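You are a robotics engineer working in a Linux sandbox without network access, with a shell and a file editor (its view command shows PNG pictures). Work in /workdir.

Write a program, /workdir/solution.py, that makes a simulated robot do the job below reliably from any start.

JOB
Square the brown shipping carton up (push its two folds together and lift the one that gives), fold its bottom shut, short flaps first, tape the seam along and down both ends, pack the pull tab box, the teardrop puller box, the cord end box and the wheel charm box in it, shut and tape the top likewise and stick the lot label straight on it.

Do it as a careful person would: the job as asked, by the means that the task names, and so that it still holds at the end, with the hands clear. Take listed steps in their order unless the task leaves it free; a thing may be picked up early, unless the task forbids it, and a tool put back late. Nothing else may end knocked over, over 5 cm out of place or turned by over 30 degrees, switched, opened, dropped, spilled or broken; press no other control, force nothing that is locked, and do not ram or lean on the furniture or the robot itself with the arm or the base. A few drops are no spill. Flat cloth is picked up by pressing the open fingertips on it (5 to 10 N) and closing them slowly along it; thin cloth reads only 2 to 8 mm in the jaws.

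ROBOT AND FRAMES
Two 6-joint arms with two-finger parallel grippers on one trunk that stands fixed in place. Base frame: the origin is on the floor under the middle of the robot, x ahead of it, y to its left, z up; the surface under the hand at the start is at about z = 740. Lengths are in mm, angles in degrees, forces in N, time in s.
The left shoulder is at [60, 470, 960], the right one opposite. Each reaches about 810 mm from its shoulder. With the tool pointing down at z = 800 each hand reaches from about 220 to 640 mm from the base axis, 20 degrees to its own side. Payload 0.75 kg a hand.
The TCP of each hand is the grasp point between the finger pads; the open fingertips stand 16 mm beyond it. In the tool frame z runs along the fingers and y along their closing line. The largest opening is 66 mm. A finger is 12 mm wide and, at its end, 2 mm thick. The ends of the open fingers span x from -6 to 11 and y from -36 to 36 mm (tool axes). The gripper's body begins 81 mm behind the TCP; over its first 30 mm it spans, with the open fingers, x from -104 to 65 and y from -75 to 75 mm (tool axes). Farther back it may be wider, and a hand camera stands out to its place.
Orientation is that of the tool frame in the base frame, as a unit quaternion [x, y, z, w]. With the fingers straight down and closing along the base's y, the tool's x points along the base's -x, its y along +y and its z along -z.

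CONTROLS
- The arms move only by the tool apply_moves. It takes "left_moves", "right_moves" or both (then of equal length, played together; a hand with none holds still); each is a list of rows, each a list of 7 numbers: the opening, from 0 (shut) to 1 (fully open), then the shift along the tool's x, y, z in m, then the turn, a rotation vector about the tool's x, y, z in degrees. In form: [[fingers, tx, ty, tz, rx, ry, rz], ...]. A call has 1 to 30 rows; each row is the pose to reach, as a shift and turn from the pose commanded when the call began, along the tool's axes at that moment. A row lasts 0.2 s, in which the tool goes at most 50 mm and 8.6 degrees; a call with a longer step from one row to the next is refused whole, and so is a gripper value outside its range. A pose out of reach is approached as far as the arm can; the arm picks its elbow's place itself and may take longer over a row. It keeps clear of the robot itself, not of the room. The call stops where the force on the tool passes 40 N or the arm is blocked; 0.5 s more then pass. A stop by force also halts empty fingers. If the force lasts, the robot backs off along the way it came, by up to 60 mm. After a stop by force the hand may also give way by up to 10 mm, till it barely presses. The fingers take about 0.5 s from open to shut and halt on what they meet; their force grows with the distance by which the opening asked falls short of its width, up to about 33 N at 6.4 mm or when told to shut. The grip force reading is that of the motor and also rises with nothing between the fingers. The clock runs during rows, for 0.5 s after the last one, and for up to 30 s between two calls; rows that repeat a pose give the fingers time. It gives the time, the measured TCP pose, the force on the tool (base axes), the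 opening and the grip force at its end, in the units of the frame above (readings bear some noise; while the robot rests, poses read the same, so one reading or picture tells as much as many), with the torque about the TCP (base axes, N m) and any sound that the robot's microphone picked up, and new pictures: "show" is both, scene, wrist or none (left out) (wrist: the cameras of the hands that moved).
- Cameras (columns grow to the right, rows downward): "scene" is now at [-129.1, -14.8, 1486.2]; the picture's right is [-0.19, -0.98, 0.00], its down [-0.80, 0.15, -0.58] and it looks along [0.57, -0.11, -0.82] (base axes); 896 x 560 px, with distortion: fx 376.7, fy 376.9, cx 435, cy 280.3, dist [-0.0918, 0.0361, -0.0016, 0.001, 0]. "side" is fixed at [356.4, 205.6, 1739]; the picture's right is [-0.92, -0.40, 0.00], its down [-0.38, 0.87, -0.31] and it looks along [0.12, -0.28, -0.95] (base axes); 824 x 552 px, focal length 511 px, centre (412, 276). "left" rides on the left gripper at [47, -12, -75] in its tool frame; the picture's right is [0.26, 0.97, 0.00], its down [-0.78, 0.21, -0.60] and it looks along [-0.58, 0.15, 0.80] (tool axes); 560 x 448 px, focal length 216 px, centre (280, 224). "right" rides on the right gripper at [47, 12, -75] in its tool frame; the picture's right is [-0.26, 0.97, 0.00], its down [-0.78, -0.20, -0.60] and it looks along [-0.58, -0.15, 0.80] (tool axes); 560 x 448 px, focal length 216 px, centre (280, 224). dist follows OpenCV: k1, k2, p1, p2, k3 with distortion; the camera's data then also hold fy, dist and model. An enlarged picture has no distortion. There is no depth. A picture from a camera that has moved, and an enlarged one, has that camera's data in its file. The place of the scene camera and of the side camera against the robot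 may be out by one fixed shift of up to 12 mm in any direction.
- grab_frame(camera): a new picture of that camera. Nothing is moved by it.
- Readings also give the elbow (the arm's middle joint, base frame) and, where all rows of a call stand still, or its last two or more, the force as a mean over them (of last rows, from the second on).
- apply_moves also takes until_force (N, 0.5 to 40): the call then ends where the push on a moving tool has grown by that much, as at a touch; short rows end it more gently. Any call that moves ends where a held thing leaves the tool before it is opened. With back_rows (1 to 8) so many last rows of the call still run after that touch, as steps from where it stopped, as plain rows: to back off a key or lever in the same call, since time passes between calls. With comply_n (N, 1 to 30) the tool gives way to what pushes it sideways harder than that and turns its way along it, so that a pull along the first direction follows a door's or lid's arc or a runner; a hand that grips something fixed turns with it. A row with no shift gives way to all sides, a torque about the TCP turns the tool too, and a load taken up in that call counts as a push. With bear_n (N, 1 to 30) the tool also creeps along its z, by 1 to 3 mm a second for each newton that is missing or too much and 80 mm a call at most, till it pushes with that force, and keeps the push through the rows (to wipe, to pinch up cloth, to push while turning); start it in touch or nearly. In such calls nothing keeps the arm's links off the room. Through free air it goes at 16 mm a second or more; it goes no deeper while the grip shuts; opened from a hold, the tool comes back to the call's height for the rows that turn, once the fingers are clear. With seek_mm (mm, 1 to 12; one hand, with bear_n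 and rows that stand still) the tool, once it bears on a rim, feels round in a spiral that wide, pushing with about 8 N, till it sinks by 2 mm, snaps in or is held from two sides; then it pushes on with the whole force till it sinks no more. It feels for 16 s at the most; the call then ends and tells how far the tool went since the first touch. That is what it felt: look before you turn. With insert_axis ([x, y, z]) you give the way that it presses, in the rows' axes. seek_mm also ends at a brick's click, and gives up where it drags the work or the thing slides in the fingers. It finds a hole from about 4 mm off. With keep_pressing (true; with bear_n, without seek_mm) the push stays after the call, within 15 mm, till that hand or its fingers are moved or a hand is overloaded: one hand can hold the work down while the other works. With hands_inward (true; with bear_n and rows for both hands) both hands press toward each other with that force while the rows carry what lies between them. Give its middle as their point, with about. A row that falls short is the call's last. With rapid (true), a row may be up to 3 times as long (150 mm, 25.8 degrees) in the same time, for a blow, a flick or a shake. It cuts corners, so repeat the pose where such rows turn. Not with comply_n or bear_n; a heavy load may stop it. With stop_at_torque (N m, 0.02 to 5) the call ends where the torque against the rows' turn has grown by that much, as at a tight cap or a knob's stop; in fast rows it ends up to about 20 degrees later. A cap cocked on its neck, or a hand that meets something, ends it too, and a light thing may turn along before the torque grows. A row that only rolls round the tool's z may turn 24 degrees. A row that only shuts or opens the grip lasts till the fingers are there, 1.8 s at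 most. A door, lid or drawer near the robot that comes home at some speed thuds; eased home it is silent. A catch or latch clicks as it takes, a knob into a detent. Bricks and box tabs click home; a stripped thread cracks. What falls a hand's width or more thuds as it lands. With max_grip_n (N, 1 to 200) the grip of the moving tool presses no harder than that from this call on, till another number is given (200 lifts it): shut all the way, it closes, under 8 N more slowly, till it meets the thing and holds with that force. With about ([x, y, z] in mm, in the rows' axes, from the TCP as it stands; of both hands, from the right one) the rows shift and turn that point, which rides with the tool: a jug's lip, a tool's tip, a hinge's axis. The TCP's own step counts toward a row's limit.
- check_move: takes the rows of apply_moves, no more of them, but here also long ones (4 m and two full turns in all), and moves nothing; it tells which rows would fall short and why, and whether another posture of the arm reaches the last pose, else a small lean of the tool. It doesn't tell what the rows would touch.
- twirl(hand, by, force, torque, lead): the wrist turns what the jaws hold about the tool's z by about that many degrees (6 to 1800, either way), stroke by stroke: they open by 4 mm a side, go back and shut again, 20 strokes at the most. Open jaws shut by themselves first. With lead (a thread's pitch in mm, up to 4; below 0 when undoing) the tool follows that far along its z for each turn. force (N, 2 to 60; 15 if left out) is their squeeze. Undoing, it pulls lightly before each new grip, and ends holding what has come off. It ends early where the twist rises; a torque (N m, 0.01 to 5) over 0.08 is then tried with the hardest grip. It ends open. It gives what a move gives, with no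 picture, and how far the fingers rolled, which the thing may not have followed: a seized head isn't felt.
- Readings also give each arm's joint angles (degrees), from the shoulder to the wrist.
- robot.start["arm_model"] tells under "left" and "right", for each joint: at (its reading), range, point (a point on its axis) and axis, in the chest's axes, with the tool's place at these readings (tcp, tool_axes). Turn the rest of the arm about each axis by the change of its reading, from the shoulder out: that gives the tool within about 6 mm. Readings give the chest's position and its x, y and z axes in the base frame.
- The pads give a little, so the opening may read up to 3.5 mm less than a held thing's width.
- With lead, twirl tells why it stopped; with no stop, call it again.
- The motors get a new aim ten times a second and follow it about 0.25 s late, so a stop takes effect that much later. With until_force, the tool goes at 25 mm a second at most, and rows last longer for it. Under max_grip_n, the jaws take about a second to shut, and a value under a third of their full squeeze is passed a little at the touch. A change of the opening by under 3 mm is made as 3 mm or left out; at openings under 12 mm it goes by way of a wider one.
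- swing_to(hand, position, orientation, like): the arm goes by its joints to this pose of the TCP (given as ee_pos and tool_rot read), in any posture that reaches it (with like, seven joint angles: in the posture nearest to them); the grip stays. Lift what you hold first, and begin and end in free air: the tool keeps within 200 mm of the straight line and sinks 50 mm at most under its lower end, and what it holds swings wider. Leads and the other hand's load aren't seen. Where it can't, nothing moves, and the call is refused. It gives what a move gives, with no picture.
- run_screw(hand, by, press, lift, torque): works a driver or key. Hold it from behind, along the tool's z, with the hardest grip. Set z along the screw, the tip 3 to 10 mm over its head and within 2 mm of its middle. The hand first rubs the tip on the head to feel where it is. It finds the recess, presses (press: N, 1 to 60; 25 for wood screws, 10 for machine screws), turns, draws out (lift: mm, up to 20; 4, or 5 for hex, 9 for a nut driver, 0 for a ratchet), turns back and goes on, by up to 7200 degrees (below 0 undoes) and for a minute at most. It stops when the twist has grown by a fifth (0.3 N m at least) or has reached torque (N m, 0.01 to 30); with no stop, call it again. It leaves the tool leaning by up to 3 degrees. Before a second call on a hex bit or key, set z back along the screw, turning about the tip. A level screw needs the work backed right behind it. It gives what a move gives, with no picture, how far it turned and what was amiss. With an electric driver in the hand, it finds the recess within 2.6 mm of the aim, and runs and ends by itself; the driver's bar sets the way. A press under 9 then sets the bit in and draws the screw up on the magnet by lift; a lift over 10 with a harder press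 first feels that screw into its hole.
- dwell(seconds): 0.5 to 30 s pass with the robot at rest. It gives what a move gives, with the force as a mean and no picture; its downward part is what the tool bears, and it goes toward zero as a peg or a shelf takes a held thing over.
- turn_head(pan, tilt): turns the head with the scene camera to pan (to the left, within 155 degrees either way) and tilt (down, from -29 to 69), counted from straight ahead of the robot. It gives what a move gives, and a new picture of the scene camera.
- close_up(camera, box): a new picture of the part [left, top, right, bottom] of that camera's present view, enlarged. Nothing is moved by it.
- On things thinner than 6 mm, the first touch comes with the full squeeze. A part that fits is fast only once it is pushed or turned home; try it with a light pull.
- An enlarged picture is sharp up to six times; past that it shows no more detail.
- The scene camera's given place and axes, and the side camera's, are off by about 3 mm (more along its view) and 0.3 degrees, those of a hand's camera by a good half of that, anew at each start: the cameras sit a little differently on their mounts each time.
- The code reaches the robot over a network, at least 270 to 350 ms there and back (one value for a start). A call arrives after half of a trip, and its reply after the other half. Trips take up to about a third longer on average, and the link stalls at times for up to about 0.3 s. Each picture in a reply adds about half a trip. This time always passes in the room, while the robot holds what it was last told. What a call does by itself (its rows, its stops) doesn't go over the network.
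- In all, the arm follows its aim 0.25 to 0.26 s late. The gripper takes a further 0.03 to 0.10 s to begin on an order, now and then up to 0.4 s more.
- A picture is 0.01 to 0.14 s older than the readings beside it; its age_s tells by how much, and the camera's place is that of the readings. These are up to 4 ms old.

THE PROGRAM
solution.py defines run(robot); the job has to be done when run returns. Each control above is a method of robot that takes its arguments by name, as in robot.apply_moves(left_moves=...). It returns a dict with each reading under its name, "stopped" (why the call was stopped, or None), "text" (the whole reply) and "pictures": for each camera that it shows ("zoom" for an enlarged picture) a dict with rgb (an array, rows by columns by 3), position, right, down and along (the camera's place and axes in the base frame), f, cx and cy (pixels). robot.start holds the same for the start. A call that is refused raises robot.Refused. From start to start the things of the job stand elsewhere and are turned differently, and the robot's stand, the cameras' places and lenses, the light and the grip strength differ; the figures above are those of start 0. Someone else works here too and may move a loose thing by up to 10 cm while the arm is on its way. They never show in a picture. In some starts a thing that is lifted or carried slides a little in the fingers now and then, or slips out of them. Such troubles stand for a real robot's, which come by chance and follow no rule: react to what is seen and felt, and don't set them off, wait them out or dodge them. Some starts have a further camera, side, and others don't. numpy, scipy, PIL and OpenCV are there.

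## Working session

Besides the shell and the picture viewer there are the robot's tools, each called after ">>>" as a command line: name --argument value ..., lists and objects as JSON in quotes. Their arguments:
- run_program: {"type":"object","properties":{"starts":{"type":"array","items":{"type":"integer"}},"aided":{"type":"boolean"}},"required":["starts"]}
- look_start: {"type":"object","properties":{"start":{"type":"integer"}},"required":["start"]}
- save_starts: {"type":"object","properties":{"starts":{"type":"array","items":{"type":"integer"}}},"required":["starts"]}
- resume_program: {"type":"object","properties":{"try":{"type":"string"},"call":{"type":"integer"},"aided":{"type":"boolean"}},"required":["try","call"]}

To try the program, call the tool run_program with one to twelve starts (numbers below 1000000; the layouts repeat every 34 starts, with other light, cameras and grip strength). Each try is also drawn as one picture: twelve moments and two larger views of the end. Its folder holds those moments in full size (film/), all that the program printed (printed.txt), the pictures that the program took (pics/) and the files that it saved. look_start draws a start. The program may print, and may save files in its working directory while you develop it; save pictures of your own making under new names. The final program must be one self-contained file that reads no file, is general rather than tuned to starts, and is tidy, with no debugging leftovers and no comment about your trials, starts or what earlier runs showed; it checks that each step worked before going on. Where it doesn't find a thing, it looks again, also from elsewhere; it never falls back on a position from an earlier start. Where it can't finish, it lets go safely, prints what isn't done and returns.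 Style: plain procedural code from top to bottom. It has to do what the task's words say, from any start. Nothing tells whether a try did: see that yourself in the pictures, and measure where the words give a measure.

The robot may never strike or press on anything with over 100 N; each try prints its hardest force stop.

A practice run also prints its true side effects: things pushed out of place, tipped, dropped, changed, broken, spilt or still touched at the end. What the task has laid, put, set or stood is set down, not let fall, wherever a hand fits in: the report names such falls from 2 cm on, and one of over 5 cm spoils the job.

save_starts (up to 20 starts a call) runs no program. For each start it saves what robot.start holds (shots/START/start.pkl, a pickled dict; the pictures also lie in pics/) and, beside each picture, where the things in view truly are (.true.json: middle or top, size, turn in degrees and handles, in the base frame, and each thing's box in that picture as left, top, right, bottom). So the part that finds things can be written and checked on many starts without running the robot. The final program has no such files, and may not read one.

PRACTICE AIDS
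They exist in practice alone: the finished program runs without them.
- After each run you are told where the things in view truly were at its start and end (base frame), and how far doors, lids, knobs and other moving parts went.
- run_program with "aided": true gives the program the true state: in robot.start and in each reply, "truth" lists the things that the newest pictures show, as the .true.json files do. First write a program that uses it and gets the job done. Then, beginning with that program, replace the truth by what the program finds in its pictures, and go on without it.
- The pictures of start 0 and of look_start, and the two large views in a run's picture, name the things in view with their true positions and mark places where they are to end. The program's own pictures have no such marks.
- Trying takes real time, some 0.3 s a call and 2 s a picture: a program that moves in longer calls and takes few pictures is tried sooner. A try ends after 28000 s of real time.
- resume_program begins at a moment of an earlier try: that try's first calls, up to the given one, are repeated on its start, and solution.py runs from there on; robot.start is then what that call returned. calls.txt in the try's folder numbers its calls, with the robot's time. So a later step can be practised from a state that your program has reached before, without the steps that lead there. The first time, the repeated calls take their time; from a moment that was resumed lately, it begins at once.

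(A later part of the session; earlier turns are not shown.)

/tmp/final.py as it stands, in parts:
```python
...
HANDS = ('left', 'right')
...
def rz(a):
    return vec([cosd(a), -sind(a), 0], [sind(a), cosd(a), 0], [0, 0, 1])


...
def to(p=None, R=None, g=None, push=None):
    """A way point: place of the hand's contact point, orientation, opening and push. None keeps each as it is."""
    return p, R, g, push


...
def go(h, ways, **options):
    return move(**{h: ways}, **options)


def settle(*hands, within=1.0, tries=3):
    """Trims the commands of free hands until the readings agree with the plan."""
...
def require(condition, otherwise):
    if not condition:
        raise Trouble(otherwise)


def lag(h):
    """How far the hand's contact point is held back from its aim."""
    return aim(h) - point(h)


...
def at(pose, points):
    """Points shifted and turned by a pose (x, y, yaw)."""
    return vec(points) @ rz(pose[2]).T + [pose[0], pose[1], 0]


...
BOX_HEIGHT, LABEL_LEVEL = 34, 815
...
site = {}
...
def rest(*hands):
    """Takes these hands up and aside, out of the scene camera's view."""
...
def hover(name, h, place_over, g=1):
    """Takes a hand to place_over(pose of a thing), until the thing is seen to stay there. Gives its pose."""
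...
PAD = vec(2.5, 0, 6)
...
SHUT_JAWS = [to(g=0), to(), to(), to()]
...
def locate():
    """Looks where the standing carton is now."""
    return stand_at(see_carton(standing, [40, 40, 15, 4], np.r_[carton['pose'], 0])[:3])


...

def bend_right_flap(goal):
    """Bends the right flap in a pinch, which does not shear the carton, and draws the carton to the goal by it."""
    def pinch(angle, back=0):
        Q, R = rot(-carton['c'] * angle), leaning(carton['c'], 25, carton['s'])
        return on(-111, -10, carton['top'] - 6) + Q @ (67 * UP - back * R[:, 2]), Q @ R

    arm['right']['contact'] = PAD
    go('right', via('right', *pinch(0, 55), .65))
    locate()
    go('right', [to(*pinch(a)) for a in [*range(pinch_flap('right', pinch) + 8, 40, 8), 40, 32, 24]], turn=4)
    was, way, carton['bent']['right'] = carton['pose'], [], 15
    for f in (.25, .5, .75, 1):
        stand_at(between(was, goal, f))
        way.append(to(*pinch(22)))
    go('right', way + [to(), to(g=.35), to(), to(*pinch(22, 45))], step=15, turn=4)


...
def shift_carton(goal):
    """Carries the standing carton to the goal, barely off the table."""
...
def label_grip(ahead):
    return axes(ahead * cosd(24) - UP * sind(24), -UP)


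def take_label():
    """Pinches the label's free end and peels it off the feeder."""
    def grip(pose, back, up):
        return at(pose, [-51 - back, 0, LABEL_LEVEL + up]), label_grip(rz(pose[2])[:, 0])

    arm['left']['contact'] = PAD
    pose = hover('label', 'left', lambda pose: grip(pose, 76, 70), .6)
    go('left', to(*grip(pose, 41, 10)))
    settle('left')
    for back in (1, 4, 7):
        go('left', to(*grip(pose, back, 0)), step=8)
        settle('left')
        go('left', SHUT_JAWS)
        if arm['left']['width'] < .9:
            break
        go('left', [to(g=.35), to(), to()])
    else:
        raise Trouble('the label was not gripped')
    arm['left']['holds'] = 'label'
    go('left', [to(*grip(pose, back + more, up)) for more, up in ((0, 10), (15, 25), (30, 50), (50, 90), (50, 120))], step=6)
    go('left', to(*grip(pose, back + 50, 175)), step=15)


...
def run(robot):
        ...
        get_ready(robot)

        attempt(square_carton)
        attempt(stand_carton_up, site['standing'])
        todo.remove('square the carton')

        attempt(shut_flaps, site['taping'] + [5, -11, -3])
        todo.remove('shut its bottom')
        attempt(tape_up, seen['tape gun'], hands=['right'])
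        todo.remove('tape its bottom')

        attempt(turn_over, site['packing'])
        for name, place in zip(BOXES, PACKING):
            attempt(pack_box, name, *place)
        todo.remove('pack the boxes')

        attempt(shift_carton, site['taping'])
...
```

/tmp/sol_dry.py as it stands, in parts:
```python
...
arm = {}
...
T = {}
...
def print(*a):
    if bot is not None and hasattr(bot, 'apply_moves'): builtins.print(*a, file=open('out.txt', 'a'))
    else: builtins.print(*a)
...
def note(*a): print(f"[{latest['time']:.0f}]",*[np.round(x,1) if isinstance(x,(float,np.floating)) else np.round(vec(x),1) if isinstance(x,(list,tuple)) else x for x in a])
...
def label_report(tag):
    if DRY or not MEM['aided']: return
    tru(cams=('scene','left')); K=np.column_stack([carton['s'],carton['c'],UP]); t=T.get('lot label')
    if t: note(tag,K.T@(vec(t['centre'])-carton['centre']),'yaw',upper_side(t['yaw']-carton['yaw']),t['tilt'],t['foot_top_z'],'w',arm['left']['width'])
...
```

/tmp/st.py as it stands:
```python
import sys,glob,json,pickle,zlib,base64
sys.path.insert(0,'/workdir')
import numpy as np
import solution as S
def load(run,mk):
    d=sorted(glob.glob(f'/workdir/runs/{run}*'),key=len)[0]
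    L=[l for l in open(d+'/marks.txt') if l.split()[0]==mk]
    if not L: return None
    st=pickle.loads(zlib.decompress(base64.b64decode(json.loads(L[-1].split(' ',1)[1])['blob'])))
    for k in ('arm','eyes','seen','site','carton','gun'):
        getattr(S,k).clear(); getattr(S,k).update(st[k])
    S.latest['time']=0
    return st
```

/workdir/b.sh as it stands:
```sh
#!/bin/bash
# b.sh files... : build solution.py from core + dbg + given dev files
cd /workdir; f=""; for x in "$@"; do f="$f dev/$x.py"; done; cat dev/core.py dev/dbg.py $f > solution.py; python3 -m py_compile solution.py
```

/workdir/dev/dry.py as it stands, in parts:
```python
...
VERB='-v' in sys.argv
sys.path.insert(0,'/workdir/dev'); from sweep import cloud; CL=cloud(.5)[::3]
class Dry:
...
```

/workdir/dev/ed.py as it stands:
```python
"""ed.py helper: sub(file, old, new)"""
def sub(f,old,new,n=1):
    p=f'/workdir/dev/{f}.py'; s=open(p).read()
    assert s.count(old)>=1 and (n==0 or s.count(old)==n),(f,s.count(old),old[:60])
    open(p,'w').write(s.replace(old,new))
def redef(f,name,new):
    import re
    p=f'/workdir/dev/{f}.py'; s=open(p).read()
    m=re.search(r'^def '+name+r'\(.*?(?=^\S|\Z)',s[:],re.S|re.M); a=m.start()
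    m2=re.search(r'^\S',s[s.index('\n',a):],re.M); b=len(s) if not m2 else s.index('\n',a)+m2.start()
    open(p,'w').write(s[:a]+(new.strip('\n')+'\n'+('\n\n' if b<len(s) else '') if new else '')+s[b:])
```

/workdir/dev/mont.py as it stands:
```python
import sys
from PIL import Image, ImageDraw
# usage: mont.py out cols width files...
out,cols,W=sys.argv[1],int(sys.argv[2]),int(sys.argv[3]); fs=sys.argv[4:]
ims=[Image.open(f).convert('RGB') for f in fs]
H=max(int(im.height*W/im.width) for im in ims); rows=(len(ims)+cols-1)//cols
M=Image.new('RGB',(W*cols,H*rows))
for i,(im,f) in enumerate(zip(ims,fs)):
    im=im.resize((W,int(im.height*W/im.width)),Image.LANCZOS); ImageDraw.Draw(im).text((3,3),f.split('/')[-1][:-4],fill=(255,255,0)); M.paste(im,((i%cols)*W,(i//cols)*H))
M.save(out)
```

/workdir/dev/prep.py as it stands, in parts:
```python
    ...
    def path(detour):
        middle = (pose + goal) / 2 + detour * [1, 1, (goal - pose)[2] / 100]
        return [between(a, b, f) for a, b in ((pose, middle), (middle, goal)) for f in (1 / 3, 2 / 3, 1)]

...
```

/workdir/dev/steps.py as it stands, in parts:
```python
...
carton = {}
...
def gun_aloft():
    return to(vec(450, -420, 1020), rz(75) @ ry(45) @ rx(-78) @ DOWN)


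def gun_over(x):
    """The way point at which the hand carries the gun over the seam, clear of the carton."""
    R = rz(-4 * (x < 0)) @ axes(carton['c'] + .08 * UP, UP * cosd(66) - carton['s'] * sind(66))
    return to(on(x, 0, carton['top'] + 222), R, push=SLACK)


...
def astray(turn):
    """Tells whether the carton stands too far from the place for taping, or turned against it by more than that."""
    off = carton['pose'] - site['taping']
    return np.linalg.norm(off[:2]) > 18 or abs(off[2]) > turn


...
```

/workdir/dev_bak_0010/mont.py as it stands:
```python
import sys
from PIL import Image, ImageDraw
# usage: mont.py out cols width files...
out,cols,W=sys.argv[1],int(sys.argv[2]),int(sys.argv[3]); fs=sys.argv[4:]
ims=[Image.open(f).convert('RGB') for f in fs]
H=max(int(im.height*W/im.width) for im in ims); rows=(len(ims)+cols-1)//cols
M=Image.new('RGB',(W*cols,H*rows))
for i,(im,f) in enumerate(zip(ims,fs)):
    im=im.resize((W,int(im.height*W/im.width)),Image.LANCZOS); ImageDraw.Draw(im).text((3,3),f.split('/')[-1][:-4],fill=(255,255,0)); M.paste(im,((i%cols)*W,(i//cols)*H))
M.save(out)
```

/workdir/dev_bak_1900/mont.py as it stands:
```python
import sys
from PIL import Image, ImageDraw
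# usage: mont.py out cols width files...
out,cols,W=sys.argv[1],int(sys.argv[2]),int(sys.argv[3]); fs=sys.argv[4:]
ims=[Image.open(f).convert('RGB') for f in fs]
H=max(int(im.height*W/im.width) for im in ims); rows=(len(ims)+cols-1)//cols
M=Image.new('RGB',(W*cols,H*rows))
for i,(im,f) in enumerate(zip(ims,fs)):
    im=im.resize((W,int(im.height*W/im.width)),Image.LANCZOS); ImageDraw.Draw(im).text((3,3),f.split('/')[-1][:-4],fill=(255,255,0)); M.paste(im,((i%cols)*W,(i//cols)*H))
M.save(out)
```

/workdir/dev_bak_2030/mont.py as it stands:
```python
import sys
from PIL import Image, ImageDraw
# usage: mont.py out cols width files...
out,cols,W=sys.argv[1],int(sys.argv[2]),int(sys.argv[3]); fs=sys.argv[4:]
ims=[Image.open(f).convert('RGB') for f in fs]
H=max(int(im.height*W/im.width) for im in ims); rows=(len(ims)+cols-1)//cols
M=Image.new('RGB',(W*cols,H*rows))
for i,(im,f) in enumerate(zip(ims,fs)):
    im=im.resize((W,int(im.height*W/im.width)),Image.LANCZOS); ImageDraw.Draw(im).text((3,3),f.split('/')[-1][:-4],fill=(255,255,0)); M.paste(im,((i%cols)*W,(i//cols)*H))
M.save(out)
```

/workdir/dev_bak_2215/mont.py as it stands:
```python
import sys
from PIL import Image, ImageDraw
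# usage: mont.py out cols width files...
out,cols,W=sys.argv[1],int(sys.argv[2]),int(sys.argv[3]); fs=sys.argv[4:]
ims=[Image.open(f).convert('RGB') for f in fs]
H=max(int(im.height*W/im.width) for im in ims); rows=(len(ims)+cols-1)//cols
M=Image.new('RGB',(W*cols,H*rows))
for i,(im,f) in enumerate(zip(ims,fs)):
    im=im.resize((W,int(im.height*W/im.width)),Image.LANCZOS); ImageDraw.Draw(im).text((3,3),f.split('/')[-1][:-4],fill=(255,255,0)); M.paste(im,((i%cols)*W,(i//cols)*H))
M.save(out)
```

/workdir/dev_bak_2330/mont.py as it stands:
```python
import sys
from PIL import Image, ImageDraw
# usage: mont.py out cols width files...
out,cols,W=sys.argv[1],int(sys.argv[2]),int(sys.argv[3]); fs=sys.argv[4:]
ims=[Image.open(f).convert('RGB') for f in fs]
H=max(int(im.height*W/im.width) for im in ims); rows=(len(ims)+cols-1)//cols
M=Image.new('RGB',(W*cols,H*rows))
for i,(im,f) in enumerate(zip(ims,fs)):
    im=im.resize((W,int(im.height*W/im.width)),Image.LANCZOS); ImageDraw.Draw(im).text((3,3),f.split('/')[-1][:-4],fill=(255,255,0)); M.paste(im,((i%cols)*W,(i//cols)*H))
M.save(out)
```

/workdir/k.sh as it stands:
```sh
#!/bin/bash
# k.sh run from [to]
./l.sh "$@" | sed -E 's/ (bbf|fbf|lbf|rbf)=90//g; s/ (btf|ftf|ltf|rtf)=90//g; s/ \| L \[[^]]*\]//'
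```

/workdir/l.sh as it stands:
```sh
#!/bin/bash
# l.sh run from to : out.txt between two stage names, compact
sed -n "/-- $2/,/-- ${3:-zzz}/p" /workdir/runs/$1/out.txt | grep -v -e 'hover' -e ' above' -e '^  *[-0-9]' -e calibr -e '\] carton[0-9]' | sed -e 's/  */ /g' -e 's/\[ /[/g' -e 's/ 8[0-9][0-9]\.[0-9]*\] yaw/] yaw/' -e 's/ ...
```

```bash
cd /workdir && CUT=150 ./k.sh 109_start112 gunb flip | grep -v "^.[0-9]*. wall" | head -40; CUT=150 ./k.sh 109_start112 gunt home | grep -v "^.[0-9]*. wall" | head -30;  CUT=150 ./k.sh 109_start111 square stand | head -40; grep -h "left the tool" runs/{099,100,102,105,106,109}_*/out.txt | cut -c1-45 | sort | uniq -c | sort -k6n
```

```text
[522] -- gunb
[576] gapes 99.6 100.0
[602] gun19 [-6.4 0.1 -2. -0.7 1.7 0.1] share 0.71
Trying again, as the tape gun slipped in the hand.
[604] gun20 [-6.3 0.1 -2. -0.7 1.7 0. ] share 0.73
[646] gun22 [-5. 0.1 -1.5 -0.3 -4.3 -0.3] share 0.84
[652] gun24 [-5.2 0.5 -1.9 -0.7 -4.1 -0.3] share 0.65
[652] skew -1 -166.0 3.8
 >> heard: rip
 >> heard: rip
 >> heard: rip
 >> heard: rip
 >> heard: rip
[679] gun25 [-13.5 0.3 -1.9 -0.2 -4.4 -0.3] share 0.64
 >> heard: rip
 >> heard: rip, rip
 >> heard: rip, rip
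 >> heard: rip
 >> heard: rip
 >> heard: rip
 >> heard: rip
 >> heard: snap
[736] gun26 [-18.4 0.7 -2.5 -0.2 -2.7 0.3] share 0.77
[758] seam 100.0
[766] ends [70.9 40.5 33.5 31.6 32.4 74.9 76.7 74.4 76.2 75.7]
[774] -- flip
[1118] -- gunt
[1145] gun44 [-4.1 0.2 -1.6 -0.6 -4.3 -0.2] share 0.86
 >> heard: thud
 >> stopped in row 11 (right hand): the held thing left the tool
Trying again, as the tape gun slipped out of the hand.
[1185] gapes 108.4 100.0
[1185] search tape gun
[1209] gun49 [-3.8 0.4 -0.6 -0.6 -2.4 -0.2] share 0.64
 >> heard: thud
 >> stopped in row 11 (right hand): the held thing left the tool
Trying again, as the tape gun slipped out of the hand.
[1250] gapes 108.5 100.0
[1250] search tape gun
[1274] gun54 [-2.2 0.4 -1.3 -0.9 -5.1 -0.2] share 0.75
[1280] gun56 [-2.8 0.5 -1.4 -0.6 -5. -0.2] share 0.69
[1280] skew -2 -165.4 3.8
 >> heard: rip
 >> heard: rip
 >> heard: rip
 >> heard: rip
[1305] gun57 [-10.8 0.4 -1. -0.5 -5. 0.4] share 0.70
 >> heard: rip, rip
 >> heard: rip
 >> heard: rip, rip
 >> heard: rip
 >> heard: rip
 >> heard: rip, snap, rip
 >> heard: snap
[1361] gun58 [-16.5 0.7 -1.6 -0.1 -3.7 0.4] share 0.77
[1383] seam 100.0
[235] -- square
[288] lip in 25 3.9
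[292] lip 741.7 6.5 3.2
[314] seat -0.0
[326] seat -0.0
[331] seat -0.0
[343] seat -0.0
[348] seat -0.0
[360] seat -0.0
[366] seat -0.1
[378] seat -0.1
[383] seat -0.1
[395] seat -0.0
Trying again, as the carton does not stay square.
[438] seat -0.0
[450] seat -0.1
[461] off lip [2.4 1.4 0.1]
[477] -- stand
      1    >> stopped (left hand): the held thing lef
      2    >> stopped (right hand): the held thing le
      1    >> stopped in row 1 (right hand): the held
      1    >> stopped in row 3 (left hand): the held 
     42    >> stopped in row 3 (right hand): the held
      6    >> stopped in row 4 (left hand): the held 
      4    >> stopped in row 5 (left hand): the held 
      1    >> stopped in row 6 (right hand): the held
      5    >> stopped in row 6 (left hand): the held 
      1    >> stopped in row 8 (left hand): the held 
      1    >> stopped in row 10 (left hand): the held
      2    >> stopped in row 11 (right hand): the hel
      1    >> stopped in row 13 (right hand): the hel
      1    >> stopped in row 14 (right hand): the hel
      1    >> stopped in row 15 (right hand): the hel
      1    >> stopped in row 17 (right hand): the hel
      1    >> stopped in row 23 (left hand): the held
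```

```bash
cd /workdir && awk '$1>=1130 && $1<=1285' runs/109_start112/log.txt | grep -v settle | grep -E "take_gun|tape_seam|let_go" | sed 's/tape_up:[0-9]* //' | cut -c1-175; cat runs/109_start112/printed.txt; grep -n "row 1[0-9] (right" runs/{099,100,102,105,106}_*/out.txt | cut -c1-90; ls runs/109_start112/film; ls runs/109_start112/*.png | grep gun
```

```text
1134 take_gun:1320 grip_gun:1285 r [452 -567 774] e[-2.4 -0.5 -2.1] r[-0 0 0] F[-0 -0 7] w21.7 q[-11 33 102 -5 55 -19]
1140 take_gun:1321 r [385 -490 827] e[0.9 -0.2 1.1] r[-1 1 1] F[1 1 -1] w21.7 q[31 27 130 -69 69 60]
1145 take_gun:1323 r [450 -420 1020] e[1 1.3 -0.3] r[-1 -0 0] F[8 8 -10] w21.7 q[34 -4 141 -109 62 2]
1152 tape_seam:1377 r [442 -315 1048] e[1.1 3.8 4.6] r[-0 -1 1] F[-4 -3 3] w0.0 q[41 -1 143 -138 69 -24]
1154 let_go:1724 r [442 -315 1048] e[1.9 3 1.6] r[0 -0 1] F[-3 -2 2] w0.0 q[41 -1 143 -138 68 -24]
1160 let_go:1724 l [347 -7 1000] e[-2.1 0.1 1.6] r[-0 -0 1] F[1 -1 -7] w46.2 q[57 23 71 5 61 -14]
1190 take_gun:1320 grip_gun:1281 hover:908 r [240 -520 1040] e[-1.1 2.4 -0.5] r[-0 0 0] F[2 0 0] w0.0 q[-13 -35 124 -0 90 -13]
1194 take_gun:1320 grip_gun:1281 hover:909 r [498 -455 844] e[1 -0.2 -0.1] r[0 0 0] F[2 1 5] w65.7 q[3 25 98 0 58 -52]
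1196 take_gun:1320 grip_gun:1283 r [500 -454 802] e[-0.1 0.8 -0.4] r[-0 -0 -0] F[-10 -3 2] w65.7 q[7 33 93 -9 60 -43]
1199 take_gun:1320 grip_gun:1285 r [500 -454 774] e[-1.5 -0.2 -0.8] r[-0 -0 -0] F[-1 0 5] w21.7 q[7 36 94 -9 57 -42]
1205 take_gun:1321 r [385 -490 827] e[1.2 -1.3 1.7] r[-1 1 1] F[-0 -1 1] w21.7 q[30 27 131 -69 69 60]
1209 take_gun:1323 r [450 -420 1020] e[0.9 1.9 -0.3] r[-1 -0 1] F[7 7 -10] w21.7 q[34 -5 141 -109 62 2]
1216 tape_seam:1377 r [443 -322 1046] e[1 3.9 4.6] r[-0 -1 1] F[-5 -2 -1] w0.0 q[41 -2 144 -137 68 -23]
1218 let_go:1724 r [443 -322 1046] e[2.2 2.2 0.5] r[-0 0 1] F[-5 -4 2] w0.0 q[41 -1 143 -136 68 -23]
1224 let_go:1724 l [340 -10 1000] e[-0.1 -0.6 0.8] r[0 -0 0] F[1 -2 -6] w47.1 q[58 23 70 6 61 -14]
1255 take_gun:1320 grip_gun:1281 hover:908 r [240 -520 1040] e[-1.8 0.4 0.6] r[0 0 -0] F[3 -0 1] w0.0 q[-14 -34 124 0 91 -14]
1259 take_gun:1320 grip_gun:1281 hover:909 r [464 -409 844] e[-1.1 -0.4 0.6] r[-0 0 0] F[1 0 4] w65.7 q[10 20 105 -0 54 -32]
1261 take_gun:1320 grip_gun:1283 r [465 -408 802] e[-1.2 0.3 1 ] r[0 -0 -0] F[-10 -2 2] w65.7 q[12 30 99 -5 60 -25]
1265 take_gun:1320 grip_gun:1285 r [465 -408 774] e[0.1 0.5 -2 ] r[-0 0 -0] F[-2 -0 7] w21.7 q[12 34 99 -6 57 -25]
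1269 take_gun:1321 r [385 -490 827] e[1.3 0.9 1.2] r[-1 1 1] F[2 1 0] w21.7 q[31 27 130 -69 69 60]
1274 take_gun:1323 r [450 -420 1020] e[1.7 0.8 -0.7] r[-1 0 0] F[7 8 -9] w21.7 q[34 -5 141 -109 62 2]
1280 tape_seam:1377 r [440 -264 1058] e[-0.1 2.8 -0.3] r[0 -0 1] F[0 2 -14] w21.7 q[40 -4 142 -152 57 -42]
1283 tape_seam:1381 r [428 -234 782] e[1.6 -0.1 0.5] r[0 -0 0] F[-4 -4 2] w21.7 q[37 15 147 -162 78 -4]
runs/100_start66/out.txt:49:   >> stopped in row 10 (right hand): the force on the tool pa
runs/100_start66/out.txt:50:Trying again, as stopped in row 10 (right hand): the force on 
runs/102_start77/out.txt:132:   >> stopped in row 13 (right hand): the held thing left the
runs/102_start77/out.txt:197:   >> stopped in row 14 (right hand): the held thing left the
runs/102_start77/out.txt:261:   >> stopped in row 17 (right hand): the held thing left the
runs/105_start96/out.txt:166:   >> stopped in row 15 (right hand): the held thing left the
00_0s.png
01_47s.png
02_103s.png
03_163s.png
04_260s.png
05_410s.png
06_572s.png
07_747s.png
08_891s.png
09_1098s.png
10_1361s.png
11_1504s.png
runs/109_start112/gun19.png
runs/109_start112/gun20.png
runs/109_start112/gun22.png
runs/109_start112/gun24.png
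runs/109_start112/gun25.png
runs/109_start112/gun26.png
runs/109_start112/gun44.png
runs/109_start112/gun49.png
runs/109_start112/gun54.png
runs/109_start112/gun56.png
runs/109_start112/gun57.png
runs/109_start112/gun58.png
```

```bash
cd /workdir && grep -h " w0.0 " runs/102_start77/log.txt runs/105_start96/log.txt runs/103_start77/log.txt| grep -E "tape_seam|put_gun_down|take_gun:[0-9]* r" | cut -c1-190; grep -E "^\[[0-9]*\] gun|left the|thud" runs/102_start77/out.txt | cut -c1-100 | tail -22; grep -l "gun slipped out" runs/*/out.txt; grep -B2 -A3 "1152\|1216" runs/109_start112/calls.txt | head -20
```

```text
692 tape_up:1415 put_gun_down:1312 r [447 -382 1047] e[1 3.4 5.3] r[-1 -1 1] F[0 1 -6] w0.0 q[37 -4 140 -119 65 -6]
876 tape_up:1415 put_gun_down:1312 r [450 -384 1048] e[1.8 3.7 6.7] r[-0 -1 1] F[-0 1 -6] w0.0 q[36 -5 140 -121 65 -6]
1058 tape_up:1415 put_gun_down:1312 r [453 -417 1027] e[2.2 2.7 7.3] r[-0 -1 1] F[0 2 -7] w0.0 q[32 -4 139 -113 61 4]
943 let_go:1693 put_gun_down:1334 r [452 -390 1042] e[1.5 3.3 6.4] r[-0 -1 1] F[0 1 -8] w0.0 q[36 -4 142 -120 65 -2]
   >> stopped in row 3 (right hand): the held thing left the tool; the commanded pose is now the mea
[572] gun15 [-2.5 -0.  -0.9 -0.5 -7.8  0.1] share 0.89
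[580] gun17 [-2.1  0.4 -1.7 -0.7 -7.4 -0.1] share 0.80
[614] gun18 [-11.2   0.   -2.2  -0.1  -6.9  -0.4] share 0.76
   >> heard: thud
   >> stopped in row 13 (right hand): the held thing left the tool; the commanded pose is now the me
[752] gun22 [-1.2  0.1 -0.2 -0.5 -7.5  0.2] share 0.83
[761] gun24 [-1.1  0.4 -0.7 -0.7 -7.2 -0. ] share 0.70
[796] gun25 [-6.2  0.1 -0.7 -0.  -6.7 -0.4] share 0.75
   >> heard: thud
   >> stopped in row 14 (right hand): the held thing left the tool; the commanded pose is now the me
[941] gun29 [ 0.8  0.  -0.9 -0.8 -9.7  0.2] share 0.88
[950] gun31 [ 0.6  0.2 -1.2 -0.6 -9.4  0. ] share 0.82
[978] gun32 [-4.   0.  -1.4 -0.1 -6.4 -0.6] share 0.78
   >> heard: thud
   >> stopped in row 17 (right hand): the held thing left the tool; the commanded pose is now the me
runs/088_start48/out.txt
runs/090_start44/out.txt
runs/102_start77/out.txt
runs/103_start77/out.txt
runs/105_start96/out.txt
runs/109_start111/out.txt
runs/109_start112/out.txt
573 1149.9 s apply_moves
574 1151.0 s swing_to
575 1152.0 s swing_to
576 1153.8 s apply_moves
577 1154.8 s swing_to
578 1155.1 s close_up
--
605 1214.4 s apply_moves
606 1215.4 s swing_to
607 1216.4 s swing_to
608 1218.2 s apply_moves
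609 1219.3 s swing_to
610 1219.5 s close_up
```

```bash
cd /workdir && for r in 088_start48 090_start44 109_start111; do echo $r; grep -B1 " w0.0 " runs/$r/log.txt | grep -E "tape_seam|put_gun_down|take_gun" | cut -c1-190 | head -6; grep -E "row [0-9]* \(right hand\): the held" runs/$r/out.txt | cut -c1-60; done; python3 - <<'E'
import sys; sys.path.insert(0,'/tmp')
from st import *
load('109_start112','gunt')
a=S.arm['right']; print(S.carton['pose'])
for tag,w in (('aloft',S.gun_aloft()),('over',S.gun_over(-172))):
    print(tag,w[0].round(),(w[1].T@-S.UP).round(2))
E
```

```text
088_start48
612 tape_up:1364 tape_seam:1314 r [444 -257 1131] e[0.1 3.1 -1.3] r[-0 -0 0] F[2 4 -13] w21.8 q[36 -13 132 -156 37 -45]
620 tape_up:1364 tape_seam:1317 r [438 -227 862] e[2.8 -0.3 4 ] r[-0 -1 0] F[5 4 -4] w0.0 q[34 -7 139 -162 41 -13]
626 tape_up:1363 take_gun:1258 grip_gun:1219 hover:871 find:857 sightings:848 rest:818 l [353 -24 1000] e[1.3 0.6 1.5] r[-0 -0 0] F[2 -3 -5] w33.3 q[58 25 66 5 62 -13] | r [403 -278 1186] e[
636 tape_up:1363 take_gun:1258 grip_gun:1219 hover:871 find:857 sightings:848 rest:819 l [240 520 1040] e[-0.5 0.7 0.4] r[-0 0 -0] F[-4 -1 -7] w33.3 q[-15 -33 120 -0 93 -15] | r [240 -520 10
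639 tape_up:1363 take_gun:1258 grip_gun:1219 hover:875 r [240 -520 1040] e[0.8 0.2 1.4] r[0 -0 -0] F[-3 0 -4] w0.0 q[-13 -32 122 0 90 -13]
655 tape_up:1363 take_gun:1258 grip_gun:1222 settle:315 r [705 -515 802] e[-58.8 3.5 6.4] r[0 -1 -0] F[-1 0 5] w65.9 q[-3 61 36 -0 82 -109]
   >> stopped in row 3 (right hand): the held thing left the
   >> stopped in row 8 (right hand): the held thing left the
090_start44
1223 tape_up:1384 take_gun:1279 grip_gun:1245 r [449 -567 774] e[-2.7 -0.2 -2 ] r[-0 0 -0] F[1 -0 4] w21.7 q[-11 33 101 -5 56 -18]
1229 tape_up:1384 take_gun:1280 r [422 -532 812] e[3.9 -1.1 2.3] r[-0 -0 0] F[-7 1 3] w0.0 q[8 22 117 -40 52 19]
1237 tape_up:1384 take_gun:1279 grip_gun:1240 draw_gun_near:1223 find:858 sightings:849 rest:819 l [357 -21 1000] e[-0.9 -0.9 1.3] r[-0 -0 0] F[2 -2 -6] w33.1 q[57 27 64 6 63 -16] | r [421 -
1243 tape_up:1384 take_gun:1279 grip_gun:1240 draw_gun_near:1223 find:858 sightings:849 rest:820 l [240 520 1040] e[1.3 -0.8 0.7] r[-0 -0 -0] F[-4 -1 -6] w33.1 q[-13 -31 119 0 92 -13] | r [2
1246 tape_up:1384 take_gun:1279 grip_gun:1241 hover:876 r [240 -520 1040] e[0.1 0.6 -0.5] r[0 0 0] F[5 -0 1] w0.0 q[-13 -34 124 0 90 -14]
   >> stopped in row 12 (right hand): the held thing left th
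109_start111
722 tape_up:1447 put_gun_down:1333 r [435 -254 1131] e[-1.9 1.6 0.4] r[-1 -0 0] F[7 9 -7] w24.2 q[42 -14 134 -140 44 -58]
726 tape_up:1447 put_gun_down:1334 r [439 -311 1100] e[-1 3.8 5.4] r[-1 -1 1] F[6 6 -2] w0.0 q[41 -9 139 -135 60 -35]
   >> stopped in row 6 (right hand): the held thing left the
[ 378.8 -103.3   20.7]
aloft [ 450. -420. 1020.] [-0.7  0.7  0.1]
over [ 440. -264. 1058.] [-0.9 -0.4 -0.1]
```

```bash
cd /workdir && cat > /tmp/p4.py <<'E'
import sys; sys.path.insert(0,'/workdir/dev')
from ed import *
redef('steps','take_label','''
def take_label():
    """Pinches the label's free end, which tips up into the slanted jaws as they rise, and peels it off the feeder."""
    def grip(pose, back, up):
        return at(pose, [-53 - back, 0, LABEL_LEVEL + up]), label_grip(rz(pose[2])[:, 0])

    arm['left']['contact'] = PAD
    pose = hover('label', 'left', lambda pose: grip(pose, 74, 70), .6)
    go('left', to(*grip(pose, 39, 10)))
    settle('left')
    go('left', to(*grip(pose, 0, 0)), step=8)
    settle('left')
    go('left', SHUT_JAWS)
    note('label grip', arm['left']['width'], lag('left'))
    go('left', [to(*grip(pose, 0, 12)), to(), to()], step=6)
    note('label grip', arm['left']['width'], lag('left'))
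    require(arm['left']['width'] < 2.5, 'the label was not gripped')
    arm['left']['holds'] = 'label'
    go('left', [to(*grip(pose, back, up)) for back, up in ((15, 25), (30, 50), (50, 90), (50, 120))], step=6)
    label_report('peeled')
''')
sub('steps','''        bend_right_flap(goal)
    if 'near' not in''','''        bend_right_flap(goal)
    else:
        rest(*HANDS)
        locate()
        if astray(8):
            shift_carton(site['taping'])
    if 'near' not in''')
sub('main',"hands=['right'])","hands=['right'], tries=5)",2)
E
python3 /tmp/p4.py; ./b.sh vision find steps prep main tail && (python3 dev/dry.py 12 2>&1 | tail -12 | cut -c1-200); CUT=150 ./k.sh 109_start111 square stand >/dev/null; grep -E "carton(0|1[0-2])" runs/109_start111/out.txt | cut -c1-80; cat dev/final.py; for r in 109 114; do grep -E "hanging|label " runs/109_start$r/out.txt | cut -c1-90; done
```

```text
== layout 12
L tape_up:1450 tape_seam:1386 r [ 428. -225.  782.] [  36.   17.  144. -165.   81.   -2.] fore 168
L label_carton:1685 lay_label:1644 l [345. -64. 966.] [ 59.  22. 100. 133.  13. -47.] pitch 13
L label_carton:1685 lay_label:1648 l [319. -74. 928.] [ 62.  26. 104. 158.  17. -72.] pitch 13
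[307] carton01 [483.1 -72.1   6.9  33.6] share 0.63
[326] carton02 [482.6 -71.2   6.6  67. ] share 0.54
[343] carton03 [485.2 -67.6   8.   66.1] share 0.53
[360] carton04 [485.4 -64.4   9.2  67.2] share 0.54
[378] carton05 [486.7 -62.4   9.9  67. ] share 0.55
[395] carton06 [486.  -61.2  10.2  70. ] share 0.57
[413] carton07 [485.2 -61.1   9.6  69.9] share 0.71
[421] carton08 [488.9 -59.2   7.8  68.5] share 0.57
[450] carton09 [486.1 -59.3   9.8  94.4] share 0.50
[475] carton10 [485.  -59.3  10.   94.5] share 0.60
[477] carton11 [485.  -59.7  10.   94.7] share 0.61
[485] carton12 [485.6 -62.2  10.4  95. ] share 0.62
"""final.py: builds the tidy solution.py from the dev files"""
import ast,re,sys,builtins
HOOKS={'check','note','noteview','keepview','flat_report','box_report','gun_report','label_report','snap','stage','trace'}
src=open('/workdir/dev/head.py').read()+''.join(open(f'/workdir/dev/{n}.py').read() for n in ('core','vision','find','prep','steps','main'))
lines=src.split('\n'); drop=set()
for n in ast.walk(ast.parse(src)):
    hook=isinstance(n,ast.Expr) and isinstance(n.value,ast.Call) and getattr(n.value.func,'id','') in HOOKS
    dry=isinstance(n,ast.If) and any(getattr(x,'id','')=='DRY' for x in ast.walk(n.test))
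    if hook or dry: drop|=set(range(n.lineno-1,n.end_lineno))
out='\n'.join(l for i,l in enumerate(lines) if i not in drop and not l.endswith('# dbg'))
tree=ast.parse(out)
top={n.name for n in tree.body if isinstance(n,(ast.FunctionDef,ast.ClassDef))}|{x.id for n in tree.body if isinstance(n,ast.Assign) for t in n.targets for x in ast.walk(t) if isinstance(x,ast.Name)}|{(a.asname or a.name) for n in tree.body if isinstance(n,(ast.Import,ast.ImportFrom)) for a in n.names}
loads={x.id for x in ast.walk(tree) if isinstance(x,ast.Name) and isinstance(x.ctx,ast.Load)}
print('unused globals',top-loads-{'run'})
for f in tree.body:
    if isinstance(f,ast.FunctionDef):
        st={x.id for x in ast.walk(f) if isinstance(x,ast.Name) and isinstance(x.ctx,ast.Store)}|{x.arg for x in ast.walk(f) if isinstance(x,ast.arg)}|{x.name for x in ast.walk(f) if isinstance(x,(ast.FunctionDef,ast.ExceptHandler)) and x is not f}
        ld={x.id for x in ast.walk(f) if isinstance(x,ast.Name) and isinstance(x.ctx,ast.Load)}
        if st-ld-{'_',None,'bot'}: print(' unused in',f.name,st-ld-{'_',None})
        if ld-st-top-set(dir(builtins)): print(' UNDEFINED in',f.name,ld-st-top-set(dir(builtins)))
        if (st&top)-{'bot'}: print(' shadows in',f.name,st&top)
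print(out.count('\n'),'lines; longest',max(map(len,out.split('\n'))))
open(sys.argv[1] if len(sys.argv)>1 else '/workdir/solution.py','w').write(out)
[1209] label [410.1 -81.4 112.1] None
[1267] label grip 3.0
[1273] label grip 3.0
[1278] label grip 1.1
[1286] label grip 0.0
Trying again, as the label is not in the hand.
[1327] label [ 412.2 -106.4   97.2] None
[1381] label grip 0.0
[1408] hanging52 [ 2.  -0.3 -0.8 14.   4.2] share 0.66
[1450] label [ 412.6 -104.3   96.9] [ 414.2 -109.2   96.9]
[1139] label [409.  -84.  114.2] None
[1165] label grip 3.5
[1172] label grip 2.1
[1181] label grip 1.4
[1188] label grip 0.0
Trying again, as the label slipped out of the hand.
[1210] label [409.1 -84.  114.2] None
[1235] label grip 3.8
[1244] label grip 2.1
[1252] label grip 1.8
[1261] label grip 0.0
Trying again, as the label is not in the hand.
[1302] label [409.  -83.8 114.2] None
[1326] label grip 3.1
[1333] label grip 1.0
[1340] label grip 0.0
TROUBLE Trouble('the label is not in the hand') ['run:2313', 'attempt:2327', 'attempt:1738
Stopped, as the label is not in the hand. Not done: stick the label on.
```

```bash
cd /workdir/runs/109_start111 && python3 ../../dev/mont.py ../../v/a.png 2 640 carton02.png carton07.png carton09.png carton11.png; cd ../..; for r in runs/109_*; do echo -n "$(basename $r): "; awk '/-- square/,/-- stand/' $r/out.txt | grep -E "^\[[0-9]+\] carton" | sed 's/.*\[//; s/\] share//' | awk '{printf "%s(%s) ",$4,$5}'; echo; done
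```

```text
109_start109: 37.4(0.57) 83.7(0.57) 84.3(0.50) 87.7(0.56) 88.2(0.64) 
109_start110: 41.4(0.62) 79.4(0.50) 86.5(0.52) 88.2(0.69) 
109_start111: 33.6(0.63) 67.(0.54) 66.1(0.53) 67.2(0.54) 67.(0.55) 70.(0.57) 69.9(0.71) 68.5(0.57) 94.4(0.50) 94.5(0.60) 
109_start112: 40.2(0.60) 83.2(0.57) 87.8(0.51) 85.9(0.58) 
109_start113: 41.3(0.60) 82.2(0.55) 90.6(0.52) 89.4(0.62) 
109_start114: 39.2(0.63) 81.1(0.49) 86.9(0.64) 86.5(0.82) 
109_start115: 38.9(0.61) 83.8(0.63) 88.1(0.62) 88.4(0.82) 
109_start116: 39.2(0.61) 83.6(0.56) 88.6(0.50) 86.6(0.63) 
109_start117: 36.9(0.61) 85.3(0.58) 88.7(0.45) 87.7(0.60) 
109_start118: 38.1(0.59) 82.4(0.44) 89.4(0.50) 89.2(0.57) 
109_start119: 38.6(0.50) 85.1(0.59) 86.4(0.53) 86.8(0.65) 
109_start120: 40.1(0.61) 76.2(0.51) 84.(0.48) 89.(0.58) 89.6(0.75) 
```

View /workdir/v/a.png

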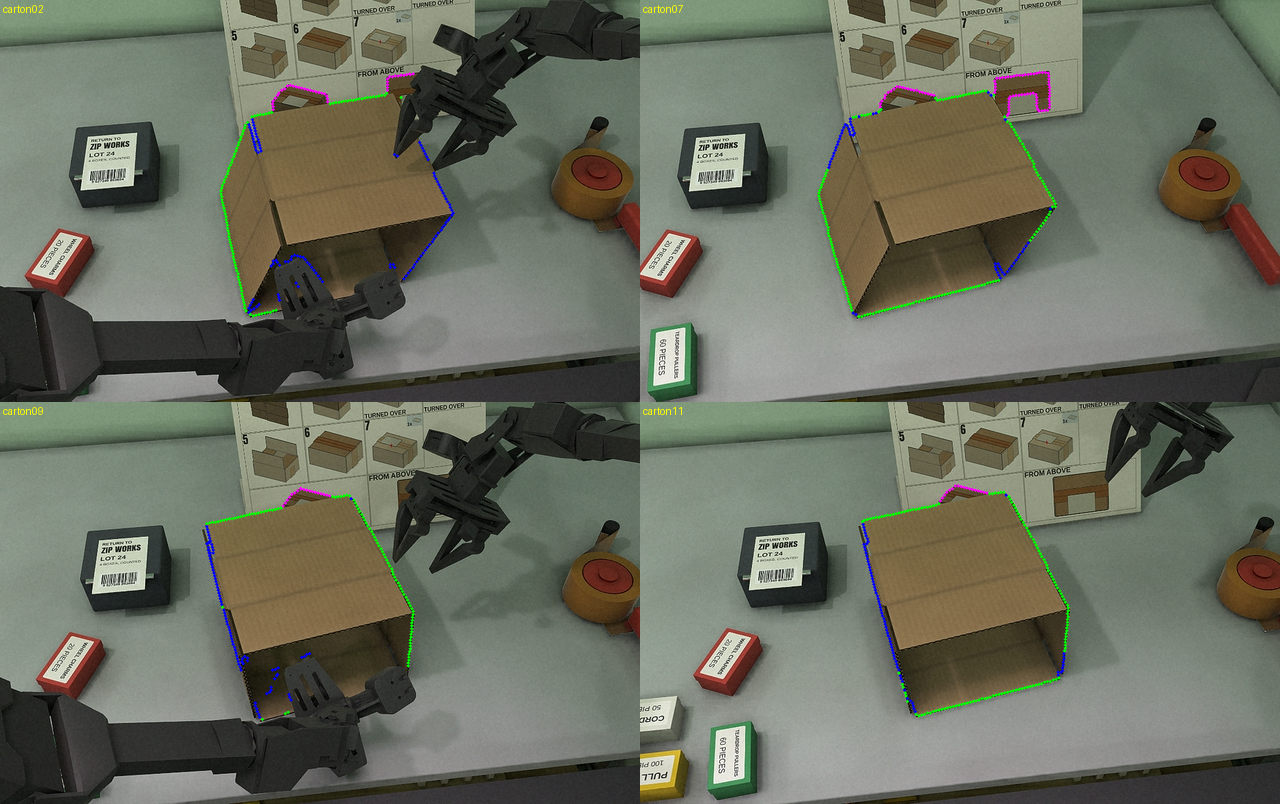

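```bash
cd /workdir && grep -n "support" dev/*.py | head -20 && python3 dev/final.py && wc -l solution.py && python3 -c "import ast;ast.parse(open('solution.py').read())"
```

```text
dev/find.py:207:    support, shape, guess = max(map(fitted, guesses), key=lambda found: found[0])
dev/find.py:208:    if support < .5:
dev/find.py:210:        support, shape, _ = max([(support + .1, shape, guess)] + others, key=lambda found: found[0])
dev/find.py:211:    noteview('carton', view, mask, parts_at(shape), shape, support, guess)
dev/find.py:212:    require(support > .4, 'the carton does not look as it should')
dev/t16.py:8:def noteview(tag,view,mask,parts,shape,support,guess): res.append((shape,support))
unused globals set()
 unused in spot_flat_carton {'reach'}
 unused in spot_gun {'reach'}
2061 lines; longest 164
2061 solution.py
```

```bash
cd /workdir && sed -i "s/require(support > .4, /require(support > .36, /" dev/find.py && grep -n "reach" dev/find.py | head -20 && python3 dev/final.py && sed -n 1,120p solution.py
```

```text
21:def square(near, reach):
22:    return block((near[0] - reach, near[0] + reach), (near[1] - reach, near[1] + reach), (TABLE, TABLE + 60))
49:def spot_flat_carton(view, near, reach):
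60:def spot_gun(view, near, reach):
72:def spot_rectangle(view, size, z, near, reach, yaws):
73:    pose, clear = bright_rectangle(view, view['white'], size, z, near, reach, 2, yaws)
79:def spot_label(view, near, reach):
80:    return spot_rectangle(view, (114, 76), LABEL_LEVEL, near, reach, range(-60, 61, 4))
95:def spot_box(view, near, reach, colour):
101:        tries = [((90, 52), near, reach), ((77, 39), near, reach)]
106:    for size, place, reach in tries:
107:        pose = spot_rectangle(view, size, TABLE + BOX_HEIGHT, place, reach, range(0, 180, 4))
114:# For each thing: how to spot it, its radius, and the middle and reach of the part of the table where it belongs.
145:    spot, radius, home, reach = THINGS[name]
153:        return glance(name, camera, spot(look(camera, square(home, reach + radius / 2), 0), home, reach))
unused globals set()
 unused in spot_flat_carton {'reach'}
 unused in spot_gun {'reach'}
2061 lines; longest 164
"""Squares a flat carton up, shuts and tapes its bottom, packs four boxes, shuts and tapes its top, and labels it.

Lengths are in mm, angles in degrees and forces in N, in the base frame. A pose on the table is (x, y, yaw).
"""
import re
from functools import partial
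from itertools import product

import numpy as np
import cv2
from scipy.spatial.transform import Rotation

HANDS = ('left', 'right')
JOINTS = [0, 1, 3, 4, 5, 6]
TABLE = 740.0
FULL_STRETCH = 592

# Joint servos: stiffness (N m / rad), droop under the arm's weight (deg / N m), friction band (deg).
STIFFNESS = np.array([65, 265, 230, 10, 37, 10.0])
DROOP = np.array([0, .11, .11, .35, .15, 0])
FRICTION = np.array([.13, .25, .48, .2, .25, .24])
FRICTION_PER_LOAD = np.array([0, .055, 0, .1, .1, 0])

bot = None
arm = {}
latest = {}


class Trouble(Exception):
    """A step did not go as planned."""


# ---------------------------------------------------------------- geometry

def vec(*a):
    return np.array(a if len(a) > 1 else a[0], float)


def unit(v):
    return vec(v) / np.linalg.norm(v)


def rot(v):
    return Rotation.from_rotvec(np.radians(vec(v))).as_matrix()


def rotvec(R):
    return np.degrees(Rotation.from_matrix(R).as_rotvec())


def rx(a):
    return rot([a, 0, 0])


def ry(a):
    return rot([0, a, 0])


def rz(a):
    return vec([cosd(a), -sind(a), 0], [sind(a), cosd(a), 0], [0, 0, 1])


def axes(z, y):
    """Tool orientation with the fingers along z and the closing line nearest to y."""
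    z = unit(z)
    y = unit(vec(y) - z * (vec(y) @ z))
    return np.column_stack([np.cross(y, z), y, z])


def between(start, goal, f):
    return vec(start) + (vec(goal) - start) * f


def sind(a):
    return np.sin(np.radians(a))


def cosd(a):
    return np.cos(np.radians(a))


DOWN = axes([0, 0, -1], [0, 1, 0])
UP = vec(0, 0, 1)


# ---------------------------------------------------------------- arms

def forward(h, q):
    """Tool place, tool axes, and the joints' points and axes at these true joint angles."""
    a = arm[h]
    R, t, points, lines = np.eye(3), a['chest'].copy(), [], []
    for c, u, K, angle in zip(a['points'], a['axes'], a['cross'], np.radians(q - a['zero'])):
        points.append(R @ c + t)
        lines.append(R @ u)
        Q = np.eye(3) + np.sin(angle) * K + (1 - np.cos(angle)) * K @ K
        t = t + R @ (c - Q @ c)
        R = R @ Q
    return R @ a['tcp'] + t, R @ a['tool'], vec(points), vec(lines)


def joint_step(state, p, R):
    """Joint change (deg) that takes the arm from this state toward a pose, and how far off it is."""
    p0, R0, points, lines = state
    miss = np.r_[p - p0, np.radians(rotvec(R @ R0.T)) * 200]
    J = np.vstack([np.cross(lines, p0 - points).T, lines.T * 200])
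    return np.degrees(J.T @ np.linalg.solve(J @ J.T + 30 * np.eye(6), miss)), np.linalg.norm(miss)


def inverse(h, p, R, q):
    for _ in range(25):
        step, miss = joint_step(forward(h, q), p, R)
        if miss < .1:
            break
        q = np.clip(q + step * min(1, 15 / np.abs(step).max()), *arm[h]['range'] + arm[h]['offset'])
    return q, miss


def posture(h, p, R):
    """Joint angles for a tool pose, with the wrist bent the usual way."""
    wrist = p - 200 * R[:, 2] - arm[h]['shoulder']
```

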